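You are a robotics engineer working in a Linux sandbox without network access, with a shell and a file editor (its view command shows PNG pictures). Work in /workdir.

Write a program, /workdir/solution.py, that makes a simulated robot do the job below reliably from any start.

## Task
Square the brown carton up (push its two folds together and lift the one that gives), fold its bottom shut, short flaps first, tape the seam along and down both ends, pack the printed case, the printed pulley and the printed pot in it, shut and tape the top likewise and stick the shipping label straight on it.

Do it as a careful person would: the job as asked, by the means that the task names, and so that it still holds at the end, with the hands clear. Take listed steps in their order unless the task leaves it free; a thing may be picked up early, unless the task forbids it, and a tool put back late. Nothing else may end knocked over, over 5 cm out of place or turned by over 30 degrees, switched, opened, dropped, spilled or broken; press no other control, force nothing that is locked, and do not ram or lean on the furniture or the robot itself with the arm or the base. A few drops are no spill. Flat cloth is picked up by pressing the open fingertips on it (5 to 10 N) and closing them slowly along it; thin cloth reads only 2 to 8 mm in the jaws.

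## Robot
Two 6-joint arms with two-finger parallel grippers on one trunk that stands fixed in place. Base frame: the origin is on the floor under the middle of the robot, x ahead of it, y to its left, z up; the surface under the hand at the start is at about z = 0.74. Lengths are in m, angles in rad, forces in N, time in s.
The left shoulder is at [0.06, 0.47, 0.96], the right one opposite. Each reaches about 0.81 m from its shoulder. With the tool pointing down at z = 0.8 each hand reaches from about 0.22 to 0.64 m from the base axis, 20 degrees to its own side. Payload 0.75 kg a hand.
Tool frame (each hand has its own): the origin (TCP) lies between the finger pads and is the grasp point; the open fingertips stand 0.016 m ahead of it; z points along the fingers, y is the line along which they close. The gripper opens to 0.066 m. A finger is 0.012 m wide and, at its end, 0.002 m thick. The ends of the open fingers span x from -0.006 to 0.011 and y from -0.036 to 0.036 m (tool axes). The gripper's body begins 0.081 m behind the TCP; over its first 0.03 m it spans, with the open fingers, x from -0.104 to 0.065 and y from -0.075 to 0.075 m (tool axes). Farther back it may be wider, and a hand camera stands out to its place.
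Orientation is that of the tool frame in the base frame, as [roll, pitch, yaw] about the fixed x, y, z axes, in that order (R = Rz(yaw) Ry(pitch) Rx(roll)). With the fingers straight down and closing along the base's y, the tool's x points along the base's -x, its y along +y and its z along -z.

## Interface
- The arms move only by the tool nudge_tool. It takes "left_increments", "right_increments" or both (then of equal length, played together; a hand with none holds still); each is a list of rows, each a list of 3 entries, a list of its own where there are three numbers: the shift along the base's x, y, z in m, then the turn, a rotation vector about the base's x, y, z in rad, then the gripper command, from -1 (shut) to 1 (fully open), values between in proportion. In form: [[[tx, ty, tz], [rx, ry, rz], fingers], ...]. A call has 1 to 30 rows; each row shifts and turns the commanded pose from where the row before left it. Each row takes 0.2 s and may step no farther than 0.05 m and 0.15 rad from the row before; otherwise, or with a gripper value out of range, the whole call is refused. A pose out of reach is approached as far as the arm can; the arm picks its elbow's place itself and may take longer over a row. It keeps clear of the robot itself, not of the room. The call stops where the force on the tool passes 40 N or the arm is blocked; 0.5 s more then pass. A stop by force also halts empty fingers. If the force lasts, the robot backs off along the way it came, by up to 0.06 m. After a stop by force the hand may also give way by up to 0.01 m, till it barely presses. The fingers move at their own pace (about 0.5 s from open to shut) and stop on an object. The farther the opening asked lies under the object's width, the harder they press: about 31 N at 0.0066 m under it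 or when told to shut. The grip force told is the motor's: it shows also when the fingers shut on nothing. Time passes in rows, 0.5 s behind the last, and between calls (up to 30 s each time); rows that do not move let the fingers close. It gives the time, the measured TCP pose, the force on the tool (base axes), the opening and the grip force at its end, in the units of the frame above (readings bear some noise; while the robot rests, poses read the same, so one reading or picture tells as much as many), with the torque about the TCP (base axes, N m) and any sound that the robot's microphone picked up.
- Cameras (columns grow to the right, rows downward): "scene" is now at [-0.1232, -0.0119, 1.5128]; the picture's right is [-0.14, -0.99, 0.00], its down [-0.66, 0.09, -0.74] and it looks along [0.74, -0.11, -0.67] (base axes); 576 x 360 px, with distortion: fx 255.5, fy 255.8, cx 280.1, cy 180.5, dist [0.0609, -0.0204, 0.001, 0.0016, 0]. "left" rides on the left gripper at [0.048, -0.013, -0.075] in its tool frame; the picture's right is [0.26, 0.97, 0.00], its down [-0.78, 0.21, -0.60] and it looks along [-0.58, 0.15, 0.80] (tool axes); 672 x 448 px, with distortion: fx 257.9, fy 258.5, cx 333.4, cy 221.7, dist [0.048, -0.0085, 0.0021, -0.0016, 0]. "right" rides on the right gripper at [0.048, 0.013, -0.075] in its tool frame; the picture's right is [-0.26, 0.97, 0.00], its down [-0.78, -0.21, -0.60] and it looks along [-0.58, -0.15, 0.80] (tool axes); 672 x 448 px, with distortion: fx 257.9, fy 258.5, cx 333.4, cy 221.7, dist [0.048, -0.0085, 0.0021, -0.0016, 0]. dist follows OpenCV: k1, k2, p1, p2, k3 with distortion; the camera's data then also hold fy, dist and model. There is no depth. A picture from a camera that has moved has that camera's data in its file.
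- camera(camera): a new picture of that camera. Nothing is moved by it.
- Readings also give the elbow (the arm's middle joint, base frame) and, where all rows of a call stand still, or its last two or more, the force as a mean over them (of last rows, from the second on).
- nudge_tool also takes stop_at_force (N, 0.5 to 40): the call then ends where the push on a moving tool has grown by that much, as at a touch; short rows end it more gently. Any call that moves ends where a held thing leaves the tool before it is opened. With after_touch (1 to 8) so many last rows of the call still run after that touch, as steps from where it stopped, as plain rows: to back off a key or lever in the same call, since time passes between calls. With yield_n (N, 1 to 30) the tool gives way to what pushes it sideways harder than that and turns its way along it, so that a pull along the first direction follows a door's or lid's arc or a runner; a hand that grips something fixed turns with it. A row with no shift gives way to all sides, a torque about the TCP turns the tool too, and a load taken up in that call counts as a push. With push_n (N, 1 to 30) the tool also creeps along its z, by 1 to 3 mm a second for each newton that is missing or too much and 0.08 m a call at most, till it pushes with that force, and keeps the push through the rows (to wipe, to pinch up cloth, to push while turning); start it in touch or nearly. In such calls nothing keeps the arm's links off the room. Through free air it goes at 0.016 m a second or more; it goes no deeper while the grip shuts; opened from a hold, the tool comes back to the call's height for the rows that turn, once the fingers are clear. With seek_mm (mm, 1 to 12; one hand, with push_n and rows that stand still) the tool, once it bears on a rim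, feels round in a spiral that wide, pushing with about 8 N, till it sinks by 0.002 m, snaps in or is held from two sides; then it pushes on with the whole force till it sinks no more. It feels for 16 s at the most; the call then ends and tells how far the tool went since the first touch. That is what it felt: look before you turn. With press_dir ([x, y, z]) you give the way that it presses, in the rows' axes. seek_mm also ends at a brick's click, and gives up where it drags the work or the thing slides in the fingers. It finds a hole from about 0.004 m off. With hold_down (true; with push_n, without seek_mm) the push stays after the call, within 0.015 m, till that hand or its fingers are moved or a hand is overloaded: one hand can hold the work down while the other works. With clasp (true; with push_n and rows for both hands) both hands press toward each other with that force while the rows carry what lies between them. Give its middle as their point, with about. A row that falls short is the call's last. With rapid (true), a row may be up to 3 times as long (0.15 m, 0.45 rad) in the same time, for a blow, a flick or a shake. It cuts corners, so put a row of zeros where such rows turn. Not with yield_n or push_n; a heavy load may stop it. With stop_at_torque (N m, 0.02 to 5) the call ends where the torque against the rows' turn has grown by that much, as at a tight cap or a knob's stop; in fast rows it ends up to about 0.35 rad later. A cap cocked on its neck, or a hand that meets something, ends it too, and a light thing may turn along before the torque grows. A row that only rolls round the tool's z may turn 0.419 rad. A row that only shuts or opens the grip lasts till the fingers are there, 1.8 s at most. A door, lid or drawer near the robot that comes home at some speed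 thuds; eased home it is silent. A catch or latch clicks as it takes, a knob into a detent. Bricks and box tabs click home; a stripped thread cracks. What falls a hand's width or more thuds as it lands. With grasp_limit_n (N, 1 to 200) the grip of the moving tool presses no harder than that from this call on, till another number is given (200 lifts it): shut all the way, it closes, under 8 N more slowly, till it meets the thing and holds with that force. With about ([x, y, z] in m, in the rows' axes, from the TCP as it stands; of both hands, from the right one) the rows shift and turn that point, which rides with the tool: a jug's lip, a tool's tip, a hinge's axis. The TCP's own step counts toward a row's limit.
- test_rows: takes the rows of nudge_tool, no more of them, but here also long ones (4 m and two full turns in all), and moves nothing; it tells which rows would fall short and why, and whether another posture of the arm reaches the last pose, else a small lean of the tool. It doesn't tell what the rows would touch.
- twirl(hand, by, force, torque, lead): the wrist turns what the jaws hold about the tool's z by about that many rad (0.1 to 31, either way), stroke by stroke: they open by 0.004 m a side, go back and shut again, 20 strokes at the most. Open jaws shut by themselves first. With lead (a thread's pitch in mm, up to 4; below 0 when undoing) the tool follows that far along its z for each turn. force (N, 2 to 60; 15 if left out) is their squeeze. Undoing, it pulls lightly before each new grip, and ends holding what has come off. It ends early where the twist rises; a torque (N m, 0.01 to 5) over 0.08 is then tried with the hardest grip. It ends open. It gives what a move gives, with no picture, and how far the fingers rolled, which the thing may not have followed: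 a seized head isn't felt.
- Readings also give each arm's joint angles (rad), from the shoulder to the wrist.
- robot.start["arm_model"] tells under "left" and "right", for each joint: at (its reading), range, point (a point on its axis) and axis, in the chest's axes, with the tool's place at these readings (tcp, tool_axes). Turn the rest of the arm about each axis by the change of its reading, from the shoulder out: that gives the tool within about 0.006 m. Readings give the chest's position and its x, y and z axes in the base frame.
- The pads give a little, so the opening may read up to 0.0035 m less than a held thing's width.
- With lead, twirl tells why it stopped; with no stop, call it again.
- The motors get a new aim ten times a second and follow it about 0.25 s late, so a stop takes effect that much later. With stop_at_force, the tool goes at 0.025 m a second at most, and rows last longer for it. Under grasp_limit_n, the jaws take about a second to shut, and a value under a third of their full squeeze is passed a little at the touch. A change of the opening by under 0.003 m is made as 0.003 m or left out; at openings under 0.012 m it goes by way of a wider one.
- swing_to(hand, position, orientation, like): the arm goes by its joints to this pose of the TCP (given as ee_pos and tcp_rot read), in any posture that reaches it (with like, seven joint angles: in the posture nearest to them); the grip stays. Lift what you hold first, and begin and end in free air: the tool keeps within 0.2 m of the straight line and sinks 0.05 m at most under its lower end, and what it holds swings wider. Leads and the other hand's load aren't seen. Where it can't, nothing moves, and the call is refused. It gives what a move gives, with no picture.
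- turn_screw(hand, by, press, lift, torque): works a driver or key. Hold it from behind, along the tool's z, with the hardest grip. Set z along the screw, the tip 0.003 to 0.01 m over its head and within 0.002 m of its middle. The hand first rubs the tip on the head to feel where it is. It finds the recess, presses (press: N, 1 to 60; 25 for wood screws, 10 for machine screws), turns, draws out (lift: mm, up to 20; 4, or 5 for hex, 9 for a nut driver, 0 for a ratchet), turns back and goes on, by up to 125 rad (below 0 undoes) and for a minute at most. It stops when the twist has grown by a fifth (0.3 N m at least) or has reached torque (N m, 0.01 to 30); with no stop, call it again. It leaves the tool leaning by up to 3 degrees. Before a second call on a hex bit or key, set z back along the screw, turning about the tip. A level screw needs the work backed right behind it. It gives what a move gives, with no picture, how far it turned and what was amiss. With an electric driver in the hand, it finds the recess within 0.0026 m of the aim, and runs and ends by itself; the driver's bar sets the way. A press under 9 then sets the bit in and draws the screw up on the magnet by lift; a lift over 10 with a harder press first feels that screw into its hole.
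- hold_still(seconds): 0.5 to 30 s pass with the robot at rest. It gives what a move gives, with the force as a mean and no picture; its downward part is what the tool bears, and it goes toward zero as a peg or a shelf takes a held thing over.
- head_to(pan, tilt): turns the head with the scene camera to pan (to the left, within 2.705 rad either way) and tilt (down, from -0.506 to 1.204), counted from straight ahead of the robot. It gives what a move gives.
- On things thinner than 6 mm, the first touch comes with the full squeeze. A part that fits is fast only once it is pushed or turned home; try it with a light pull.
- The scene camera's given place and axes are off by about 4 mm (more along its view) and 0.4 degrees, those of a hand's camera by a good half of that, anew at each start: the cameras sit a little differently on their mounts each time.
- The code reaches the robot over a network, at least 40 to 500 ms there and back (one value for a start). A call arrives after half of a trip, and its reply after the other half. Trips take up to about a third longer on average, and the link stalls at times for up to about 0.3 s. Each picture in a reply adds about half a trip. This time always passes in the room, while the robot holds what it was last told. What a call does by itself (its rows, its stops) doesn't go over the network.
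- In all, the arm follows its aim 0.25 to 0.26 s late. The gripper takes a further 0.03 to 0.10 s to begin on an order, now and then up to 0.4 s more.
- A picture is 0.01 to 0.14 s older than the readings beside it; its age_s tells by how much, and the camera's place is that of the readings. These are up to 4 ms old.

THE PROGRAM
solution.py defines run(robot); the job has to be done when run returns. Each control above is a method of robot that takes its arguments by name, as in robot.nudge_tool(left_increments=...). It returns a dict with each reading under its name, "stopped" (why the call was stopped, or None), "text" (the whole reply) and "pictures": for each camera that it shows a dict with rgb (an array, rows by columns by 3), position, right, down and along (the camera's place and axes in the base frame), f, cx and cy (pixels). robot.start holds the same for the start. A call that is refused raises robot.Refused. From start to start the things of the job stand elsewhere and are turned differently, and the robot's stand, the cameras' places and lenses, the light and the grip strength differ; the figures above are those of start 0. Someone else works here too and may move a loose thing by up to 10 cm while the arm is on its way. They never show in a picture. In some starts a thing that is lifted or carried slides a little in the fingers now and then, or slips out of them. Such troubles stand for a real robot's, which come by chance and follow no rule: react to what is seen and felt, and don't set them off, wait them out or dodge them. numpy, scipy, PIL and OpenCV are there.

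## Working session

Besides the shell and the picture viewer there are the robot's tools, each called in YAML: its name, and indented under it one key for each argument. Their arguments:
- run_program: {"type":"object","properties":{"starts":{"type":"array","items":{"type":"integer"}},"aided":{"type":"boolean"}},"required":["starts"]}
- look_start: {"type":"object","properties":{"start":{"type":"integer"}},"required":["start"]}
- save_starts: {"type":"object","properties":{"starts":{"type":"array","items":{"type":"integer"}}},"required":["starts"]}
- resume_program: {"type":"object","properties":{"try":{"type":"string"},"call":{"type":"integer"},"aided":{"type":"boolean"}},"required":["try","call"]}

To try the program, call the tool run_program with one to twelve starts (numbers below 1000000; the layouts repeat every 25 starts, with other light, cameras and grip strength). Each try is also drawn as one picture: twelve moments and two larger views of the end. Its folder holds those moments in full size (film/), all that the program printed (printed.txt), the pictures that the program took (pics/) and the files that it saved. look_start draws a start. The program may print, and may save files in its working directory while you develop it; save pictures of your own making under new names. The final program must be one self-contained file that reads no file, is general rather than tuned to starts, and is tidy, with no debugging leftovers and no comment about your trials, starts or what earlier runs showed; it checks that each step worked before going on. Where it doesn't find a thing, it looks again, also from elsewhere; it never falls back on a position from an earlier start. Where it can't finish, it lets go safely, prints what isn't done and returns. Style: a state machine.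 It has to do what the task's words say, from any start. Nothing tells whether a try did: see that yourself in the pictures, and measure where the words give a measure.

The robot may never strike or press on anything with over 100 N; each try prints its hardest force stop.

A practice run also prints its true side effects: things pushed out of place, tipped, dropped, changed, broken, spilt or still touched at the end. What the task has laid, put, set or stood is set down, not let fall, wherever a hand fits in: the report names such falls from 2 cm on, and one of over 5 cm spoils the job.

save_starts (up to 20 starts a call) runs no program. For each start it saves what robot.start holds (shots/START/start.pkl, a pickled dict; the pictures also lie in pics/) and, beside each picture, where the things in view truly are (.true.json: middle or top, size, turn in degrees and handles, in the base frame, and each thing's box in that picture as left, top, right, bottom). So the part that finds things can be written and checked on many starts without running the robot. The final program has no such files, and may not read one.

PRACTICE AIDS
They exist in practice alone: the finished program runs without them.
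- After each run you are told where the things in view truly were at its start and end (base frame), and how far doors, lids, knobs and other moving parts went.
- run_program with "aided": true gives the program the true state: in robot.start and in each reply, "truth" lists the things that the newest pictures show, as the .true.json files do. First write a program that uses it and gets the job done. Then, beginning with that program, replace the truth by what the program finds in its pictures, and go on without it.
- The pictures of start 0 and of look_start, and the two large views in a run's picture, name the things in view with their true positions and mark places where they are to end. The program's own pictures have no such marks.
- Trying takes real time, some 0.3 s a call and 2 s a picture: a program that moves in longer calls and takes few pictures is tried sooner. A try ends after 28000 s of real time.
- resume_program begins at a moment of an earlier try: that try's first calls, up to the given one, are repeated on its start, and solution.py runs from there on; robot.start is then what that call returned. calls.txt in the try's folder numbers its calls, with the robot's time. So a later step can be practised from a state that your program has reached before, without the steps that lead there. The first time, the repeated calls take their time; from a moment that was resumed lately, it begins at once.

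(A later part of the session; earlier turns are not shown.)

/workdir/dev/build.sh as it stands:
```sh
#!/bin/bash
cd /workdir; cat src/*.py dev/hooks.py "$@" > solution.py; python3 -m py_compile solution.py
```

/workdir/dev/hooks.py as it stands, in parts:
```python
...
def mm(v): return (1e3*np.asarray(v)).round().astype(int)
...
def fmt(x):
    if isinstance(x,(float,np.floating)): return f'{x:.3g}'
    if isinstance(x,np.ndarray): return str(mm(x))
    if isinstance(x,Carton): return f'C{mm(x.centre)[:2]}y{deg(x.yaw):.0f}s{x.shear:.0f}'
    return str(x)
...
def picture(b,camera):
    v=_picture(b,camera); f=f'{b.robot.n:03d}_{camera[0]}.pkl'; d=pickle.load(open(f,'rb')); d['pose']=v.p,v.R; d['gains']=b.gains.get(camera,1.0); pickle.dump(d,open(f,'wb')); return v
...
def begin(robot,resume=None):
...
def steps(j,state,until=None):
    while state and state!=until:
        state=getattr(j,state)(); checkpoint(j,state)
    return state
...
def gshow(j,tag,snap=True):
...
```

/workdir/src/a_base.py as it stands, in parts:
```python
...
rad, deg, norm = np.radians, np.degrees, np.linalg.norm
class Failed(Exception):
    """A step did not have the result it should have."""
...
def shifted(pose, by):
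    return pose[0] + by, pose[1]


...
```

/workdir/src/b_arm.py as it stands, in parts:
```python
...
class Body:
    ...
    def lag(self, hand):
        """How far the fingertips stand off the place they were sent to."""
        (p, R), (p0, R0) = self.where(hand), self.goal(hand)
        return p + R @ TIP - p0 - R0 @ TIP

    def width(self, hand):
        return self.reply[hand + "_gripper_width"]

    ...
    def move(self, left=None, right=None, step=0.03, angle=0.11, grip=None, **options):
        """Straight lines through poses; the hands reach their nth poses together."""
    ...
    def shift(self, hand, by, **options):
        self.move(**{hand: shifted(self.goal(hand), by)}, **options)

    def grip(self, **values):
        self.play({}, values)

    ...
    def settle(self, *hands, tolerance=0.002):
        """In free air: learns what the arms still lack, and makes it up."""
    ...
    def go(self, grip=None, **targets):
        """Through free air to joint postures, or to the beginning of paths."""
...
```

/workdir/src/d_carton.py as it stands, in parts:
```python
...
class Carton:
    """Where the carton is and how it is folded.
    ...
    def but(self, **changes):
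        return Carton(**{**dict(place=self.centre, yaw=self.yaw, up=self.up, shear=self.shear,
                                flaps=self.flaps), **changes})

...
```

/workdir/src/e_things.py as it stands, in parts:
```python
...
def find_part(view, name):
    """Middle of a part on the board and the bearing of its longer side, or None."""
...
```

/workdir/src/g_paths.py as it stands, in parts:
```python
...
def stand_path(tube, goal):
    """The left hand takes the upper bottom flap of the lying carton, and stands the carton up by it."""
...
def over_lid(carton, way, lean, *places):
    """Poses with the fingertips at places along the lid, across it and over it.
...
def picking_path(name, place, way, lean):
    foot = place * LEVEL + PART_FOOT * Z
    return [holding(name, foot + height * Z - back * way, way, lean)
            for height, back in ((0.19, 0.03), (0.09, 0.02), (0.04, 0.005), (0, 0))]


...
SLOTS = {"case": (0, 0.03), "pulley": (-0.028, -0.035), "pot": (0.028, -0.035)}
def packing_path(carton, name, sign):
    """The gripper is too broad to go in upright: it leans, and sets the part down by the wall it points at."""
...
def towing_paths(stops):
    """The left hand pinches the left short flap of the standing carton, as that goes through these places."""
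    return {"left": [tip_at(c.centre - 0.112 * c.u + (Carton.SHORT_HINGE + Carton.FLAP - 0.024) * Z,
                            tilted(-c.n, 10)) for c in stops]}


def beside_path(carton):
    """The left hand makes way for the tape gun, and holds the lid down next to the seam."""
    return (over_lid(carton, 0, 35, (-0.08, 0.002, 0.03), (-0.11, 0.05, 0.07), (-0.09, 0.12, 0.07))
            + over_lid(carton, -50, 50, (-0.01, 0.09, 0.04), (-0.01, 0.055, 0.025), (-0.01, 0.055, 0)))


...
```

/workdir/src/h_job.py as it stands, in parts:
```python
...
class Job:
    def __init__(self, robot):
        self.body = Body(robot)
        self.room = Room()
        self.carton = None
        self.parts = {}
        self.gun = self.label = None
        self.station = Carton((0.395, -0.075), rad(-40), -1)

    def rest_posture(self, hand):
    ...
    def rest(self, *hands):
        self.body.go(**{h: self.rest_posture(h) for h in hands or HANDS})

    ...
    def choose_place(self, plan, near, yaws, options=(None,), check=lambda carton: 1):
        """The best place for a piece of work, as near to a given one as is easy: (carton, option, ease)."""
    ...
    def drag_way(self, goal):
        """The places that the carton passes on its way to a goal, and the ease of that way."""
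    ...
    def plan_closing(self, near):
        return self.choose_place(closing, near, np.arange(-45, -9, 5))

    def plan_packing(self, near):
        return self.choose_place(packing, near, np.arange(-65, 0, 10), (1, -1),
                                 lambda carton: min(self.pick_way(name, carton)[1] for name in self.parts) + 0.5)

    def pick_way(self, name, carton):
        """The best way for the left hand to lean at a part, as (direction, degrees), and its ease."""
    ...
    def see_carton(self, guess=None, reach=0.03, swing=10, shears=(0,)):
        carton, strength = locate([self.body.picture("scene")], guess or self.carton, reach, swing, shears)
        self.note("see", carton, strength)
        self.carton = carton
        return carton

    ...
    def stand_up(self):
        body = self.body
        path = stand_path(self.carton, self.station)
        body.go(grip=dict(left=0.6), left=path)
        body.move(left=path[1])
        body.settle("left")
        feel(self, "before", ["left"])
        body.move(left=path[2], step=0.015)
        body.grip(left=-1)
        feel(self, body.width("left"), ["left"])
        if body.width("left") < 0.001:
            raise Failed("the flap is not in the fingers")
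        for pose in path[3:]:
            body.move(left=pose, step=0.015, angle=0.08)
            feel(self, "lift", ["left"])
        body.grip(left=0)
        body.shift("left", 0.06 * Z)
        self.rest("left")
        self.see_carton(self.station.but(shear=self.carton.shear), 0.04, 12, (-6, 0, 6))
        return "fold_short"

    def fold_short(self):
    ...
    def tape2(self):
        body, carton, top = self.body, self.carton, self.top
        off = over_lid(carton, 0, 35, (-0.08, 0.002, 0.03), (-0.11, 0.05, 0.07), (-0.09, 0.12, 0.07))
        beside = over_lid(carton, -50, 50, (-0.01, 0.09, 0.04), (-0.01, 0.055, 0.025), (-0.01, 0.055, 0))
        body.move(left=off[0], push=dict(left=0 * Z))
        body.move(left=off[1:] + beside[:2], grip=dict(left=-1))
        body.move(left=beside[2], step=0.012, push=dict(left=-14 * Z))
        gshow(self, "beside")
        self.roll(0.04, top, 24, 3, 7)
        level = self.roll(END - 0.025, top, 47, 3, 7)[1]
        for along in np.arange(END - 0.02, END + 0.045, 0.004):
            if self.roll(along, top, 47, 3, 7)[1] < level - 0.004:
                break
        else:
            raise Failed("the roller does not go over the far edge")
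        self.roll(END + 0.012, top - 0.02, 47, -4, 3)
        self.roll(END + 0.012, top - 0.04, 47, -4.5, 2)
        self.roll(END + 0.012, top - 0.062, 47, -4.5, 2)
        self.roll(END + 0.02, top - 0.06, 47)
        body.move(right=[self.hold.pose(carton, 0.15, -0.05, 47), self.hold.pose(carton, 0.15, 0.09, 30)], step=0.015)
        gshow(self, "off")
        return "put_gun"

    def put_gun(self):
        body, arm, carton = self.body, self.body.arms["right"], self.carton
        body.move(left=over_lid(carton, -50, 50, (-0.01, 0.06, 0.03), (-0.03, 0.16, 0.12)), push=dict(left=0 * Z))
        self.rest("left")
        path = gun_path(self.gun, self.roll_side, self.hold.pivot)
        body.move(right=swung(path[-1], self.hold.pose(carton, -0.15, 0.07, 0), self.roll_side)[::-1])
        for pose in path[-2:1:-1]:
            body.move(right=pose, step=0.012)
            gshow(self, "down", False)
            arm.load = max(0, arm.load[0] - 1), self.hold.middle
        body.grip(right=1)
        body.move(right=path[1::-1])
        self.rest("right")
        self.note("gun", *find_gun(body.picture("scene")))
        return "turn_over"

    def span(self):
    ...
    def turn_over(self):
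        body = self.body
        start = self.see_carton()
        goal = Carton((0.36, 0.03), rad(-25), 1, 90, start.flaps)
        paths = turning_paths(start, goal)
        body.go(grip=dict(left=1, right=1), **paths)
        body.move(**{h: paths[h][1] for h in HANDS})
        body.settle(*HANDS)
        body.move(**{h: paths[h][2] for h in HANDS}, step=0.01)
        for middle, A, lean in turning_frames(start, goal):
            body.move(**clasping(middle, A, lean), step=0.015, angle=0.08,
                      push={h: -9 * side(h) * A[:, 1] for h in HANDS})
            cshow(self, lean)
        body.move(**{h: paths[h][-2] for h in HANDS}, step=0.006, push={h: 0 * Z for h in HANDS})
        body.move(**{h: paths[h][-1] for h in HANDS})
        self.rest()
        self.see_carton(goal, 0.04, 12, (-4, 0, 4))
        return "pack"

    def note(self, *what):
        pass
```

```bash
cd /workdir; python3 - <<'E'
s=open('src/h_job.py').read()
s=s.replace('''        self.station = Carton((0.395, -0.075), rad(-40), -1)
''','''        self.unpacked = list(SLOTS)
''')
s=s.replace('''        path = stand_path(self.carton, self.station)
''','''        goal = self.plan_closing(Carton((0.39, -0.06), rad(-30), -1))[0]
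        path = stand_path(self.carton, goal)
''').replace('''self.see_carton(self.station.but(shear=self.carton.shear), 0.04, 12, (-6, 0, 6))
        return "fold_short"
''','''self.see_carton(goal.but(shear=self.carton.shear), 0.04, 12, (-6, 0, 6))
        return "place_open"

    def place_open(self):
        """Tows the standing carton by a flap to where the next piece of work can be done."""
        body = self.body
        packs = self.carton.up > 0 and self.unpacked
        goal, self.slot_side, ease = (self.plan_packing if packs else self.plan_closing)(self.carton)
        stops = self.drag_way(goal)[0]
        self.note("goal", goal, ease)
        if stops:
            path = towing_paths(stops)["left"]
            body.go(grip=dict(left=1), left=[shifted(path[0], 0.1 * Z)] + path)
            body.move(left=shifted(path[0], 0.045 * Z))
            body.settle("left")
            body.move(left=path[0], step=0.012)
            body.grip(left=-1)
            if body.width("left") < 0.001:
                raise Failed("the flap is not in the fingers")
            body.move(left=[shifted(pose, 0.003 * Z) for pose in path], step=0.015)
            body.grip(left=0)
            body.shift("left", 0.08 * Z)
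            self.rest("left")
            self.see_carton(goal)
        return "pack" if packs else "fold_short"
''')
s=s.replace('''        goal = Carton((0.36, 0.03), rad(-25), 1, 90, start.flaps)
''','''        goal = self.plan_packing(Carton((0.39, 0.03), rad(-30), 1, 180 - start.shear, start.flaps))[0]
        goal = self.choose_place(clasp, goal, np.arange(-40, 11, 5))[0]
''').replace('''        self.see_carton(goal, 0.04, 12, (-4, 0, 4))
        return "pack"
''','''        self.see_carton(goal, 0.04, 12, (-4, 0, 4))
        return "place_open"

    def pack(self):
        body, name = self.body, self.unpacked[0]
        self.parts[name] = find_part(body.picture("scene"), name) or self.parts[name]
        way = self.pick_way(name, self.carton)[0]
        path = picking_path(name, self.parts[name][0], *way)
        body.go(grip=dict(left=1), left=path)
        body.move(left=path[1])
        body.settle("left")
        self.note(name, self.parts[name][0], deg(self.parts[name][1]), way)
        self.parts[name] = find_part(body.picture("left"), name)
        self.note(name, self.parts[name][0], deg(self.parts[name][1]), body.robot.T["printed " + name])
        way = self.pick_way(name, self.carton)[0]
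        path = picking_path(name, self.parts[name][0], *way)
        body.move(left=path[2])
        body.settle("left")
        body.move(left=path[3], step=0.01)
        body.picture("left")
        body.grip(left=-1)
        body.picture("left")
        self.note(body.width("left"), body.robot.T["printed " + name])
        body.move(left=shifted(path[3], 0.03 * Z), step=0.015)
        body.move(left=path[1::-1])
        path = packing_path(self.carton, name, self.slot_side)
        body.go(left=path)
        body.settle("left")
        body.move(left=path[1:], step=0.015)
        body.picture("left")
        self.note(body.width("left"), body.lag("left"), body.robot.T["printed " + name])
        body.grip(left=1)
        body.move(left=path[-2::-1], step=0.02)
        body.picture("left")
        self.note(body.robot.T["printed " + name])
        self.unpacked.remove(name)
        del self.room.boxes[name]
        self.rest("left")
        self.see_carton()
        return "pack" if self.unpacked else "place_open"
''')
s=s.replace("min(self.pick_way(name, carton)[1] for name in self.parts)","min(self.pick_way(name, carton)[1] for name in self.unpacked)")
s=s.replace('''        return "turn_over"
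''','''        return "turn_over" if carton.up < 0 else "take_label"
''')
a=s.index('        off = over_lid(carton, 0, 35'); b=s.index('        gshow(self, "beside")')
s=s[:a]+'''        path = beside_path(carton)
        body.move(left=path[0], push=dict(left=0 * Z))
        body.move(left=path[1:-1], grip=dict(left=-1))
        body.move(left=path[-1], step=0.012, push=dict(left=-14 * Z))
'''+s[b:]
open('src/h_job.py','w').write(s)
s=open('dev/hooks.py').read()
s=s.replace("    if isinstance(x,Carton): return","    if isinstance(x,dict) and 'centre' in x: return f\"T{mm(x['centre'])}y{x['yaw']:.0f}t{x['tilt']}\"\n    if isinstance(x,Carton): return")
open('dev/hooks.py','w').write(s)
E
cat > /tmp/x.py <<'E'
def run(robot):
    j,st=begin(robot,('086_start20',222)); steps(j,'place_open','fold_short')
E
dev/build.sh /tmp/x.py
```

```text
(no output)
```

resume_program:
  try: "runs/086_start20"
  call: 222
  aided: true

```text
start 20: the program ran to its end; ended at 489 s after 63 calls; force stops 0; side effects: none; picture: runs/088_start20/film.png
truly, at the start (base frame, m): brown carton middle [0.434, -0.011, 0.742], turned -108.0 degrees; printed case middle [0.376, 0.247, 0.763], turned -36.0 degrees; brown carton inside top [0.392, 0.003, 0.818], turned -108.0 degrees; printed pulley middle [0.439, 0.317, 0.764], turned -42.0 degrees; printed pot middle [0.502, 0.388, 0.769], turned -42.0 degrees; shipping label middle [0.613, -0.273, 0.815], turned -68.0 degrees; red tape gun middle [0.444, -0.451, 0.769], turned 0.0 degrees; parts board middle [0.439, 0.317, 0.744], turned -42.0 degrees; brown carton left bottom flap middle [0.364, 0.049, 0.748], turned to 0.0 degrees (shut 90.0, open 0.0); brown carton front bottom flap middle [0.35, 0.016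, 0.742], turned to 0.0 degrees (shut 90.0, open 0.0); brown carton left wall middle [0.445, 0.022, 0.748], turned to 2.0 degrees (shut 90.0, open 0.0); brown carton left top flap middle [0.526, -0.004, 0.748], turned to 0.0 degrees (shut 90.0, open 0.0); brown carton front top flap middle [0.519, -0.038, 0.742], turned to 0.0 degrees (shut 90.0, open 0.0); brown carton back bottom flap middle [0.304, -0.126, 0.751], turned to 0.0 degrees (shut 90.0, open 0.0)
truly, at the end (base frame, m): brown carton middle [0.325, -0.038, 0.792], turned 156.0 degrees; printed case middle [0.364, 0.064, 0.758], turned 62.0 degrees; brown carton inside top [0.356, 0.032, 0.748], turned 156.0 degrees; printed pulley middle [0.317, 0.01, 0.761], turned -165.0 degrees; printed pot middle [0.459, 0.362, 0.769], turned -20.0 degrees; shipping label middle [0.613, -0.273, 0.815], turned -68.0 degrees; red tape gun middle [0.444, -0.442, 0.769], turned 11.0 degrees
truly, parts that move: brown carton left bottom flap turns from 90 (shut) to 0 (open) degrees: 0 at the start, 0 to 91.5 on the way, 91.2 at the end; brown carton front bottom flap turns from 90 (shut) to 0 (open) degrees: 0 at the start, 0 to 90.4 on the way, 90.3 at the end; brown carton left wall turns from 90 (shut) to 0 (open) degrees: 2 at the start, 2 to 87.8 on the way, 87.8 at the end; brown carton left top flap turns from 90 (shut) to 0 (open) degrees: 0 at the start, 0 to 0 on the way, -0 at the end; brown carton front top flap turns from 90 (shut) to 0 (open) degrees: 0 at the start, 0 to 0.9 on the way, 0.1 at the end; brown carton back bottom flap turns from 90 (shut) to 0 (open) degrees: 0 at the start, 0 to 90.2 on the way, 90.1 at the end; brown carton back top flap turns from 90 (shut) to 0 (open) degrees: 0.9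 at the start, 0.6 to 1 on the way, 0.6 at the end; brown carton right top flap turns from 90 (shut) to 0 (open) degrees: -0 at the start, -0 to -0 on the way, -0 at the end
#222 goal C[361  30]y-26s88 1 
== #222 t=384 pack
#225 case [389 249   0] 147 (array([ 0.843, -0.538,  0.   ]), 15)  T:[354  33 793] y156 s88 u_z-0.00 v_z1.00 B92/?/90/90
#226 case [387 244   0] 146 T[377 250 763]y-33t0  T:[354  33 793] y156 s88 u_z-0.00 v_z1.00 B92/?/90/90
#232 0.0493 T[378 247 763]y-34t0  T:[354  33 793] y156 s88 u_z-0.00 v_z1.00 B92/?/90/90
#240 0.0493 [ 4 -2 10] T[367  56 782]y66t10  T:[354  33 793] y156 s88 u_z0.00 v_z1.00 B92/90/90/90
#243 T[364  64 758]y62t0  T:[354  33 792] y156 s88 u_z-0.00 v_z1.00 B91/?/90/90
#245 see C[360  31]y-25s88 0.508 
== #245 t=421 pack
#249 pulley [450 315   0] 95.6 (array([0.989, 0.145, 0.   ]), 25)  T:[354  33 792] y156 s88 u_z-0.00 v_z1.00 B91/90/?/90
#250 pulley [448 313   0] 115 T[439 317 764]y-42t0  T:[354  32 792] y156 s88 u_z-0.00 v_z1.00 B91/?/90/?
#255 0.0506 T[440 316 765]y-42t0  T:[354  32 792] y156 s88 u_z-0.00 v_z1.00 B91/?/90/?
#260 0.0506 [ 0 -3  6] T[313  11 780]y-165t1  T:[354  33 793] y156 s88 u_z-0.00 v_z1.00 B91/90/90/90
#263 T[317  10 761]y-165t6  T:[354  32 792] y156 s88 u_z0.00 v_z1.00 B91/90/90/?
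#265 see C[359  29]y-24s88 0.513 
== #265 t=455 pack
#268 pot [514 385   0] -153 (array([0.943, 0.333, 0.   ]), 25)  T:[354  33 793] y156 s88 u_z0.00 v_z1.00 B91/90/?/?
#269 pot [515 384   0] 114 T[502 388 769]y-42t0  T:[354  33 792] y156 s88 u_z-0.00 v_z1.00 B91/?/90/?
#274 0 T[476 376 778]y-26t45  T:[355  33 792] y156 s88 u_z-0.00 v_z1.00 B91/?/?/?
#280 0 [2 0 1] T[459 362 769]y-20t0  T:[354  33 793] y156 s88 u_z0.00 v_z1.00 B91/90/90/90
#283 T[459 362 769]y-20t0  T:[354  32 792] y156 s88 u_z0.00 v_z1.00 B91/90/90/?
#285 see C[359  30]y-25s88 0.517 
== #285 t=489 place_open
#285 goal C[359  30]y-25s88 0.383 
== #285 t=489 fold_short
```

```bash
cd /workdir; ls; wc -l src/* dev/*; cat /tmp/x.py; cat src/a_base.py src/b_arm.py
```

```text
__pycache__
dev
pics
runs
shots
solution.py
src
start0
    88 src/a_base.py
   295 src/b_arm.py
   137 src/c_view.py
   154 src/d_carton.py
   125 src/e_things.py
    48 src/f_room.py
   265 src/g_paths.py
   483 src/h_job.py
   387 dev/L.pkl
    16 dev/an1.py
    12 dev/an2.py
    67 dev/an3.py
    13 dev/an4.py
    18 dev/an5.py
    34 dev/an6.py
    31 dev/an7.py
    16 dev/an8.py
     2 dev/build.sh
    12 dev/crop.py
    44 dev/dry.py
    43 dev/geo.py
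   129 dev/hooks.py
    34 dev/kin.py
    26 dev/lay.py
    10 dev/lib0.py
    17 dev/mont.py
    50 dev/off.py
   194 dev/st.py
     2 dev/tail.sh
     5 dev/vcat.py
    21 dev/vis0.py
   179 dev/xlib.py
  2957 total
def run(robot):
    j,st=begin(robot,('086_start20',222)); steps(j,'place_open','fold_short')
"""Squares up a flat carton, tapes its bottom, packs three parts, tapes its top and labels it."""
import itertools

import cv2
import numpy as np
from scipy import ndimage, optimize
from scipy.spatial.transform import Rotation

X, Y, Z = np.eye(3)
LEVEL = np.array([1.0, 1.0, 0.0])
HANDS = ("left", "right")
TABLE = 0.74
TIP = np.array([0.004, 0.0, 0.016])     # middle of the fingertips' ends, tool frame
rad, deg, norm = np.radians, np.degrees, np.linalg.norm


class Failed(Exception):
    """A step did not have the result it should have."""


# ---------------------------------------------------------------- geometry

def vec(*values):
    return np.array(values, float)


def unit(v):
    return np.asarray(v, float) / norm(v)


def heading(angle):
    return vec(np.cos(angle), np.sin(angle), 0)


def bearing(v):
    return float(np.arctan2(v[1], v[0]))


def wrap(angle, period=2 * np.pi):
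    return (angle + period / 2) % period - period / 2


def spin(rotvec):
    return cv2.Rodrigues(np.asarray(rotvec, float))[0]


def turn(axis, angle):
    return spin(unit(axis) * angle)


def rotvec(R):
    return Rotation.from_matrix(R).as_rotvec()


def axes(z, x):
    """Rotation with this z axis, and its x axis as near to x as can be."""
    z = unit(z)
    x = unit(x - z * (x @ z))
    return np.column_stack([x, np.cross(z, x), z])


def tilted(way, degrees):
    """Tool leaning from straight down toward a level direction, camera underneath."""
    a = rad(degrees)
    return axes(way * np.sin(a) - Z * np.cos(a), -way * np.cos(a) - Z * np.sin(a))


def tip_at(point, R, tip=TIP):
    """Tool pose that puts a point of the tool at a point of the room."""
    return point - R @ tip, R


def shifted(pose, by):
    return pose[0] + by, pose[1]


def between(a, b, f):
    return a[0] + (b[0] - a[0]) * f, spin(rotvec(b[1] @ a[1].T) * f) @ a[1]


def about_y(a):
    c, s = np.cos(a), np.sin(a)
    return np.array([[c, 0, s], [0, 1, 0], [-s, 0, c]])


def about_z(a):
    c, s = np.cos(a), np.sin(a)
    return np.array([[c, -s, 0], [s, c, 0], [0, 0, 1]])


# ---------------------------------------------------------------- arms

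class Arm:
    """Kinematics of one arm, and the allowance that its soft, sticky joints need.

    Joint angles are counted about +z, +y, +y, +z, +y, +z of the upright arm.
    """
    JOINTS = [0, 1, 3, 4, 5, 6]
    FRICTION = vec(0.0033, 0.017, 0.008, 0.0038, 0.0055, 0.004)     # rad that a joint trails
    SAG = vec(0, 0.045, 0.015, 0.05, 0.02, 0)                       # rad for each metre of lever
    GIVE = vec(0.008, 0.004, 0.0045, 0.024, 0.014, 0.06)            # rad for each N m

    def __init__(self, name, model, chest):
        self.name = name
        mirror = np.sign(model["axis"][0][2])
        self.signs = vec(mirror, 1, 1, mirror, 1, mirror)
        self.limits = np.sort(np.array(model["range"])[self.JOINTS] * self.signs[:, None])
        points = np.array(model["point"])[self.JOINTS] + chest
        self.shoulder = points[1]
        upper = points[2] - points[1]
        self.upper = norm(upper)
        self.crook = np.arctan2(norm(upper[:2]), upper[2]) - model["at"][1]
        self.fore = norm(points[4] - points[2])
        self.hand = norm(np.array(model["tcp"]) + chest - points[4])
        self.goal = self.q = self.sent = None       # wanted joints, reached joints, commanded pose
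        self.way = np.zeros(6)                      # last direction of each joint
        self.trim = np.zeros(6)
        self.offset = np.zeros(6)                   # true joints less read joints
        self.mount = np.zeros(6)                    # shift and turn of the hand's camera
        self.load = 0.0, TIP                        # weight carried, and its place in the tool's axes
        self.push, self.point = np.zeros(3), TIP    # force to bring to bear, and where
        self.grip = 1.0

    def chain(self, q):
        """Tool pose, and the 6 x 6 Jacobian about the TCP."""
        base = about_z(q[0])
        elbow = self.shoulder + base @ about_y(q[1] + self.crook)[:, 2] * self.upper
        fore = base @ about_y(q[1] + q[2])
        wrist = elbow + fore[:, 2] * self.fore
        rolled = fore @ about_z(q[3])
        R = rolled @ about_y(q[4]) @ about_z(q[5])
        p = wrist + R[:, 2] * self.hand
        lines = np.array([Z, base[:, 1], base[:, 1], fore[:, 2], rolled[:, 1], R[:, 2]])
        points = np.array([self.shoulder, self.shoulder, elbow, wrist, wrist, wrist])
        return (p, R), np.vstack([np.cross(lines, p - points).T, lines.T])

    def pose(self, q=None):
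        return self.chain(self.goal if q is None else q)[0]

    def solve(self, pose, bend):
        """Joints for a pose, or an array of them, with the wrist bent to this side; NaN if out of reach."""
        p, R = pose
        x, y, z = np.moveaxis(p - R[..., 2] * self.hand - self.shoulder, -1, 0)
        cos = (x * x + y * y + z * z - self.upper ** 2 - self.fore ** 2) / (2 * self.upper * self.fore)
        elbow = np.arccos(np.where(np.abs(cos) < 1, cos, np.nan))
        pan = np.arctan2(y, x)
        lift = np.arctan2(np.hypot(x, y), z) - np.arctan2(self.fore * np.sin(elbow), self.upper + self.fore * cos)
        c0, s0, c, s = (f(a)[..., None] for a in (pan, lift + elbow) for f in (np.cos, np.sin))
        ahead, aside = c0 * R[..., 0, :] + s0 * R[..., 1, :], c0 * R[..., 1, :] - s0 * R[..., 0, :]
        under, along = c * ahead - s * R[..., 2, :], s * ahead + c * R[..., 2, :]
        return np.stack([pan, lift - self.crook, elbow + self.crook,
                         np.arctan2(bend * aside[..., 2], bend * under[..., 2]),
                         bend * np.arccos(np.clip(along[..., 2], -1, 1)),
                         np.arctan2(bend * along[..., 1], -bend * along[..., 0])], -1)

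    def follow(self, poses, q):
        """Joints along a dense path that begins at q."""
        path = self.solve(tuple(map(np.array, zip(*poses))), np.sign(q[4]))
        return np.unwrap(np.vstack([q, path]), axis=0)[1:]

    def margin(self, path):
        """Least distance (rad) of joints from their limits, a straight elbow and a straight wrist."""
        least = np.minimum(np.minimum(path - self.limits[:, 0], self.limits[:, 1] - path).min(-1),
                           np.minimum(path[..., 2] - self.crook - 0.3, np.abs(path[..., 4]) - 0.1))
        return np.nan_to_num(least, nan=-1.0).min(0)

    def margins(self, poses, shifts=np.zeros((1, 3))):
        """The margins along a path for the two bends of the wrist, for each shift of the path."""
        p, R = map(np.array, zip(*densify(poses, 0.05, 0.2)))
        return np.array([self.margin(np.unwrap(self.solve((p[:, None] + shifts, R[:, None]), bend), axis=0))
                         for bend in (1, -1)])

    def camera(self, view, offset, mount):
        """Where the hand's camera was for a picture, given the errors of the joints and its mount."""
        (p0, R0), (p, R) = self.pose(view.joints), self.pose(view.joints + offset)
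        return (p + R @ (R0.T @ (view.given[0] - p0) + mount[:3]),
                R @ spin(mount[3:]) @ R0.T @ view.given[1])

    def command(self, q, last):
        """The pose to command so that the arm, coming from `last`, gets to q."""
        self.way = np.clip(self.way + (q - last) / 0.003, -1, 1)
        (_, R), J = self.chain(q)
        torque = sum(np.r_[force, np.cross(R @ point, force)] @ J
                     for force, point in ((self.load[0] * Z, self.load[1]), (self.push, self.point)))
        q = q + self.FRICTION * self.way + self.SAG * J[2] + self.GIVE * torque + self.trim
        return self.pose(np.clip(q - self.offset, self.limits[:, 0] + 0.005, self.limits[:, 1] - 0.005))


def densify(poses, step=0.03, angle=0.12):
    dense = [poses[0]]
    for a, b in zip(poses, poses[1:]):
        n = int(max(norm(b[0] - a[0]) / step, norm(rotvec(b[1] @ a[1].T)) / angle)) + 1
        dense += [between(a, b, (i + 1) / n) for i in range(n)]
    return dense


class Body:
    """Moves the two arms and keeps the newest readings."""

    def __init__(self, robot):
        self.robot = robot
        chest = np.array(robot.start["chest position"], float)
        self.arms = {h: Arm(h, robot.start["arm_model"][h], chest) for h in HANDS}
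        self.heard = []
        self.gains = {}                             # colour balance of each camera
        self.head = None                            # corrected pose of the head's camera
        self.take(robot.start)
        for arm in self.arms.values():
            arm.goal, arm.sent = arm.q, arm.pose(arm.q)

    def take(self, reply):
        self.reply = {k: v for k, v in reply.items() if k != "pictures"}
        for h, arm in self.arms.items():
            arm.q = np.array(reply[h + "_joint angles"])[Arm.JOINTS] * arm.signs + arm.offset
        for line in reply["text"].splitlines():
            if line.startswith("heard:"):
                self.heard += [word.strip() for word in line[6:].split(",")]

    def where(self, hand):
        return self.arms[hand].pose(self.arms[hand].q)

    def goal(self, hand):
        return self.arms[hand].pose()

    def lag(self, hand):
        """How far the fingertips stand off the place they were sent to."""
        (p, R), (p0, R0) = self.where(hand), self.goal(hand)
        return p + R @ TIP - p0 - R0 @ TIP

    def width(self, hand):
        return self.reply[hand + "_gripper_width"]

    def force(self, hand):
        return np.array(self.reply[hand + "_ft_force"])

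    def play(self, paths, grip=None, push=None, **options):
        """Runs joint paths, one row each 0.2 s. A shorter path waits at its end.

        Meanwhile the hands' pushes change evenly to those given.
        """
        for h, value in (grip or {}).items():
            self.arms[h].grip = value
            paths.setdefault(h, [self.arms[h].goal])
        for h in push or {}:
            paths.setdefault(h, [self.arms[h].goal] * 4)
        count = max(len(path) for path in paths.values())
        rows = {h: [] for h in paths}
        for i in range(count):
            steps = {}
            for h, path in paths.items():
                arm = self.arms[h]
                q = path[min(i, len(path) - 1)]
                arm.push = arm.push + ((push or {}).get(h, arm.push) - arm.push) / (count - i)
                aim = arm.command(q, arm.goal)
                steps[h] = aim[0] - arm.sent[0], rotvec(aim[1] @ arm.sent[1].T)
                arm.goal, arm.sent = q, aim
            n = int(max(max(norm(d) / 0.049, norm(a) / 0.148) for d, a in steps.values())) + 1
            for h, (d, a) in steps.items():
                rows[h] += [[(d / n).tolist(), (a / n).tolist(), float(self.arms[h].grip)]] * n
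        for i in range(0, len(rows[h]), 30):
            self.take(self.robot.nudge_tool(
                **{h + "_increments": r[i:i + 30] for h, r in rows.items()}, **options))
            if self.reply["stopped"] or "out of reach" in self.reply["text"]:
                for h in paths:
                    arm = self.arms[h]
                    arm.goal, arm.sent = arm.q, arm.pose(arm.q - arm.offset)
                    arm.way, arm.push = np.zeros(6), np.zeros(3)
                raise Failed("an arm was stopped: %s" % (self.reply["stopped"] or "out of reach"))

    def move(self, left=None, right=None, step=0.03, angle=0.11, grip=None, **options):
        """Straight lines through poses; the hands reach their nth poses together."""
        ways = {h: [w] if isinstance(w, tuple) else list(w)
                for h, w in zip(HANDS, (left, right)) if w is not None}
        last = {h: self.goal(h) for h in ways}
        dense = {h: [] for h in ways}
        for k in range(max(map(len, ways.values()), default=0)):
            aim = {h: w[min(k, len(w) - 1)] for h, w in ways.items()}
            n = int(max(max(norm(aim[h][0] - last[h][0]) / step,
                            norm(rotvec(aim[h][1] @ last[h][1].T)) / angle) for h in ways)) + 1
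            for h in ways:
                dense[h] += [between(last[h], aim[h], (i + 1) / n) for i in range(n)]
            last = aim
        paths = {h: self.arms[h].follow(dense[h], self.arms[h].goal) for h in ways}
        for h, path in paths.items():
            if self.arms[h].margin(path) < -0.05:
                raise Failed("the %s arm cannot follow its path" % h)
        self.play(paths, grip, **options)

    def shift(self, hand, by, **options):
        self.move(**{hand: shifted(self.goal(hand), by)}, **options)

    def grip(self, **values):
        self.play({}, values)

    def press(self, **forces):
        self.play({}, push=forces)

    def settle(self, *hands, tolerance=0.002):
        """In free air: learns what the arms still lack, and makes it up."""
        for attempt in range(3):
            off = [h for h in hands if norm(self.lag(h)) > tolerance]
            if not off:
                return
            for h in off:
                arm = self.arms[h]
                error = arm.goal - arm.q
                wrong = np.abs(error) > 0.002
                # a joint that merely ran on at the end of a quick move tells nothing
                arm.trim = np.clip(arm.trim + 0.8 * error * wrong * ((error * arm.way > 0) | (attempt > 0)),
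                                   -0.08, 0.08)
                arm.way = np.where(wrong, np.sign(error), arm.way)
            self.play({h: [self.arms[h].goal] for h in off})

    def touch(self, *hands, way=-Z, step=0.0025, most=0.025):
        """Steps on until the hands bear on something."""
        free = {h: self.lag(h) @ way for h in hands}
        for _ in range(int(most / step)):
            before = {h: self.lag(h) @ way for h in free}
            self.move(**{h: shifted(self.goal(h), step * way) for h in free})
            now = {h: self.lag(h) @ way for h in free}
            free = {h: max(free[h], now[h]) for h in free
                    if before[h] - now[h] < 0.6 * step or min(free[h], 0) - now[h] < 0.003}
            if not free:
                return
        raise Failed("nothing was felt where something should be")

    def swing(self, hand, q):
        """By the robot's own planner; the only way to bend the wrist to its other side."""
        arm = self.arms[hand]
        p, R = arm.pose(q - arm.offset)
        way = np.sign(q - arm.q)
        self.take(self.robot.swing_to(
            hand=hand, position=p.tolist(), orientation=Rotation.from_matrix(R).as_euler("xyz").tolist(),
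            like=np.insert(q * arm.signs, 2, 0).tolist()))
        arm.goal, arm.sent, arm.way = q, (p, R), way
        if np.abs(arm.q - q).max() > 0.3:
            raise Failed("the %s arm did not reach its posture" % hand)

    def posture(self, hand, poses):
        """The joints at the first pose from which the whole path can be followed best."""
        arm = self.arms[hand]
        margin, bend = max(zip(arm.margins(poses)[:, 0], (1, -1)),
                           key=lambda m: min(m[0], 0.2) + 0.1 * (m[1] * arm.goal[4] > 0 and m[0] > 0))
        if margin < -0.05:
            raise Failed("the %s arm cannot reach there" % hand)
        return arm.solve(poses[0], bend)

    def route(self, hand, q):
        """Joint path to q: the fingertips go straight while the wrist joints turn evenly."""
        arm = self.arms[hand]
        q0, p0, p1 = arm.goal, arm.pose()[0], arm.pose(q)[0]
        n = int(max(np.abs(q - q0)[3:].sum() / 0.2, np.abs(q - q0).max() / 0.11, norm(p1 - p0) / 0.04)) + 2
        path = []
        for f in np.arange(1, n + 1) / n:
            now = q0 + (q - q0) * f
            for _ in range(4):
                (p, _), J = arm.chain(now)
                J = J[:3, :3]
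                now[:3] += J.T @ np.linalg.solve(J @ J.T + 1e-3 * np.eye(3), p0 + (p1 - p0) * f - p)
                now[2] = max(now[2], min(q0[2], q[2], 0.7))
            path.append(now)
        return path

    def go(self, grip=None, **targets):
        """Through free air to joint postures, or to the beginning of paths."""
        paths = {}
        for h, target in targets.items():
            q = target if isinstance(target, np.ndarray) else self.posture(
                h, [target] if isinstance(target, tuple) else target)
            if q[4] * self.arms[h].goal[4] < 0:
                self.swing(h, q)
            paths[h] = self.route(h, q)
        self.play(paths, grip)

    def picture(self, camera):
        view = View(self.robot.camera(camera=camera)["pictures"][camera], self.gains.get(camera, 1.0))
        if camera in HANDS:
            arm = self.arms[camera]
            view.joints = arm.q - arm.offset
            view.p, view.R = arm.camera(view, arm.offset, arm.mount)
        elif self.head is not None:
            view.p, view.R = self.head
        return view
```

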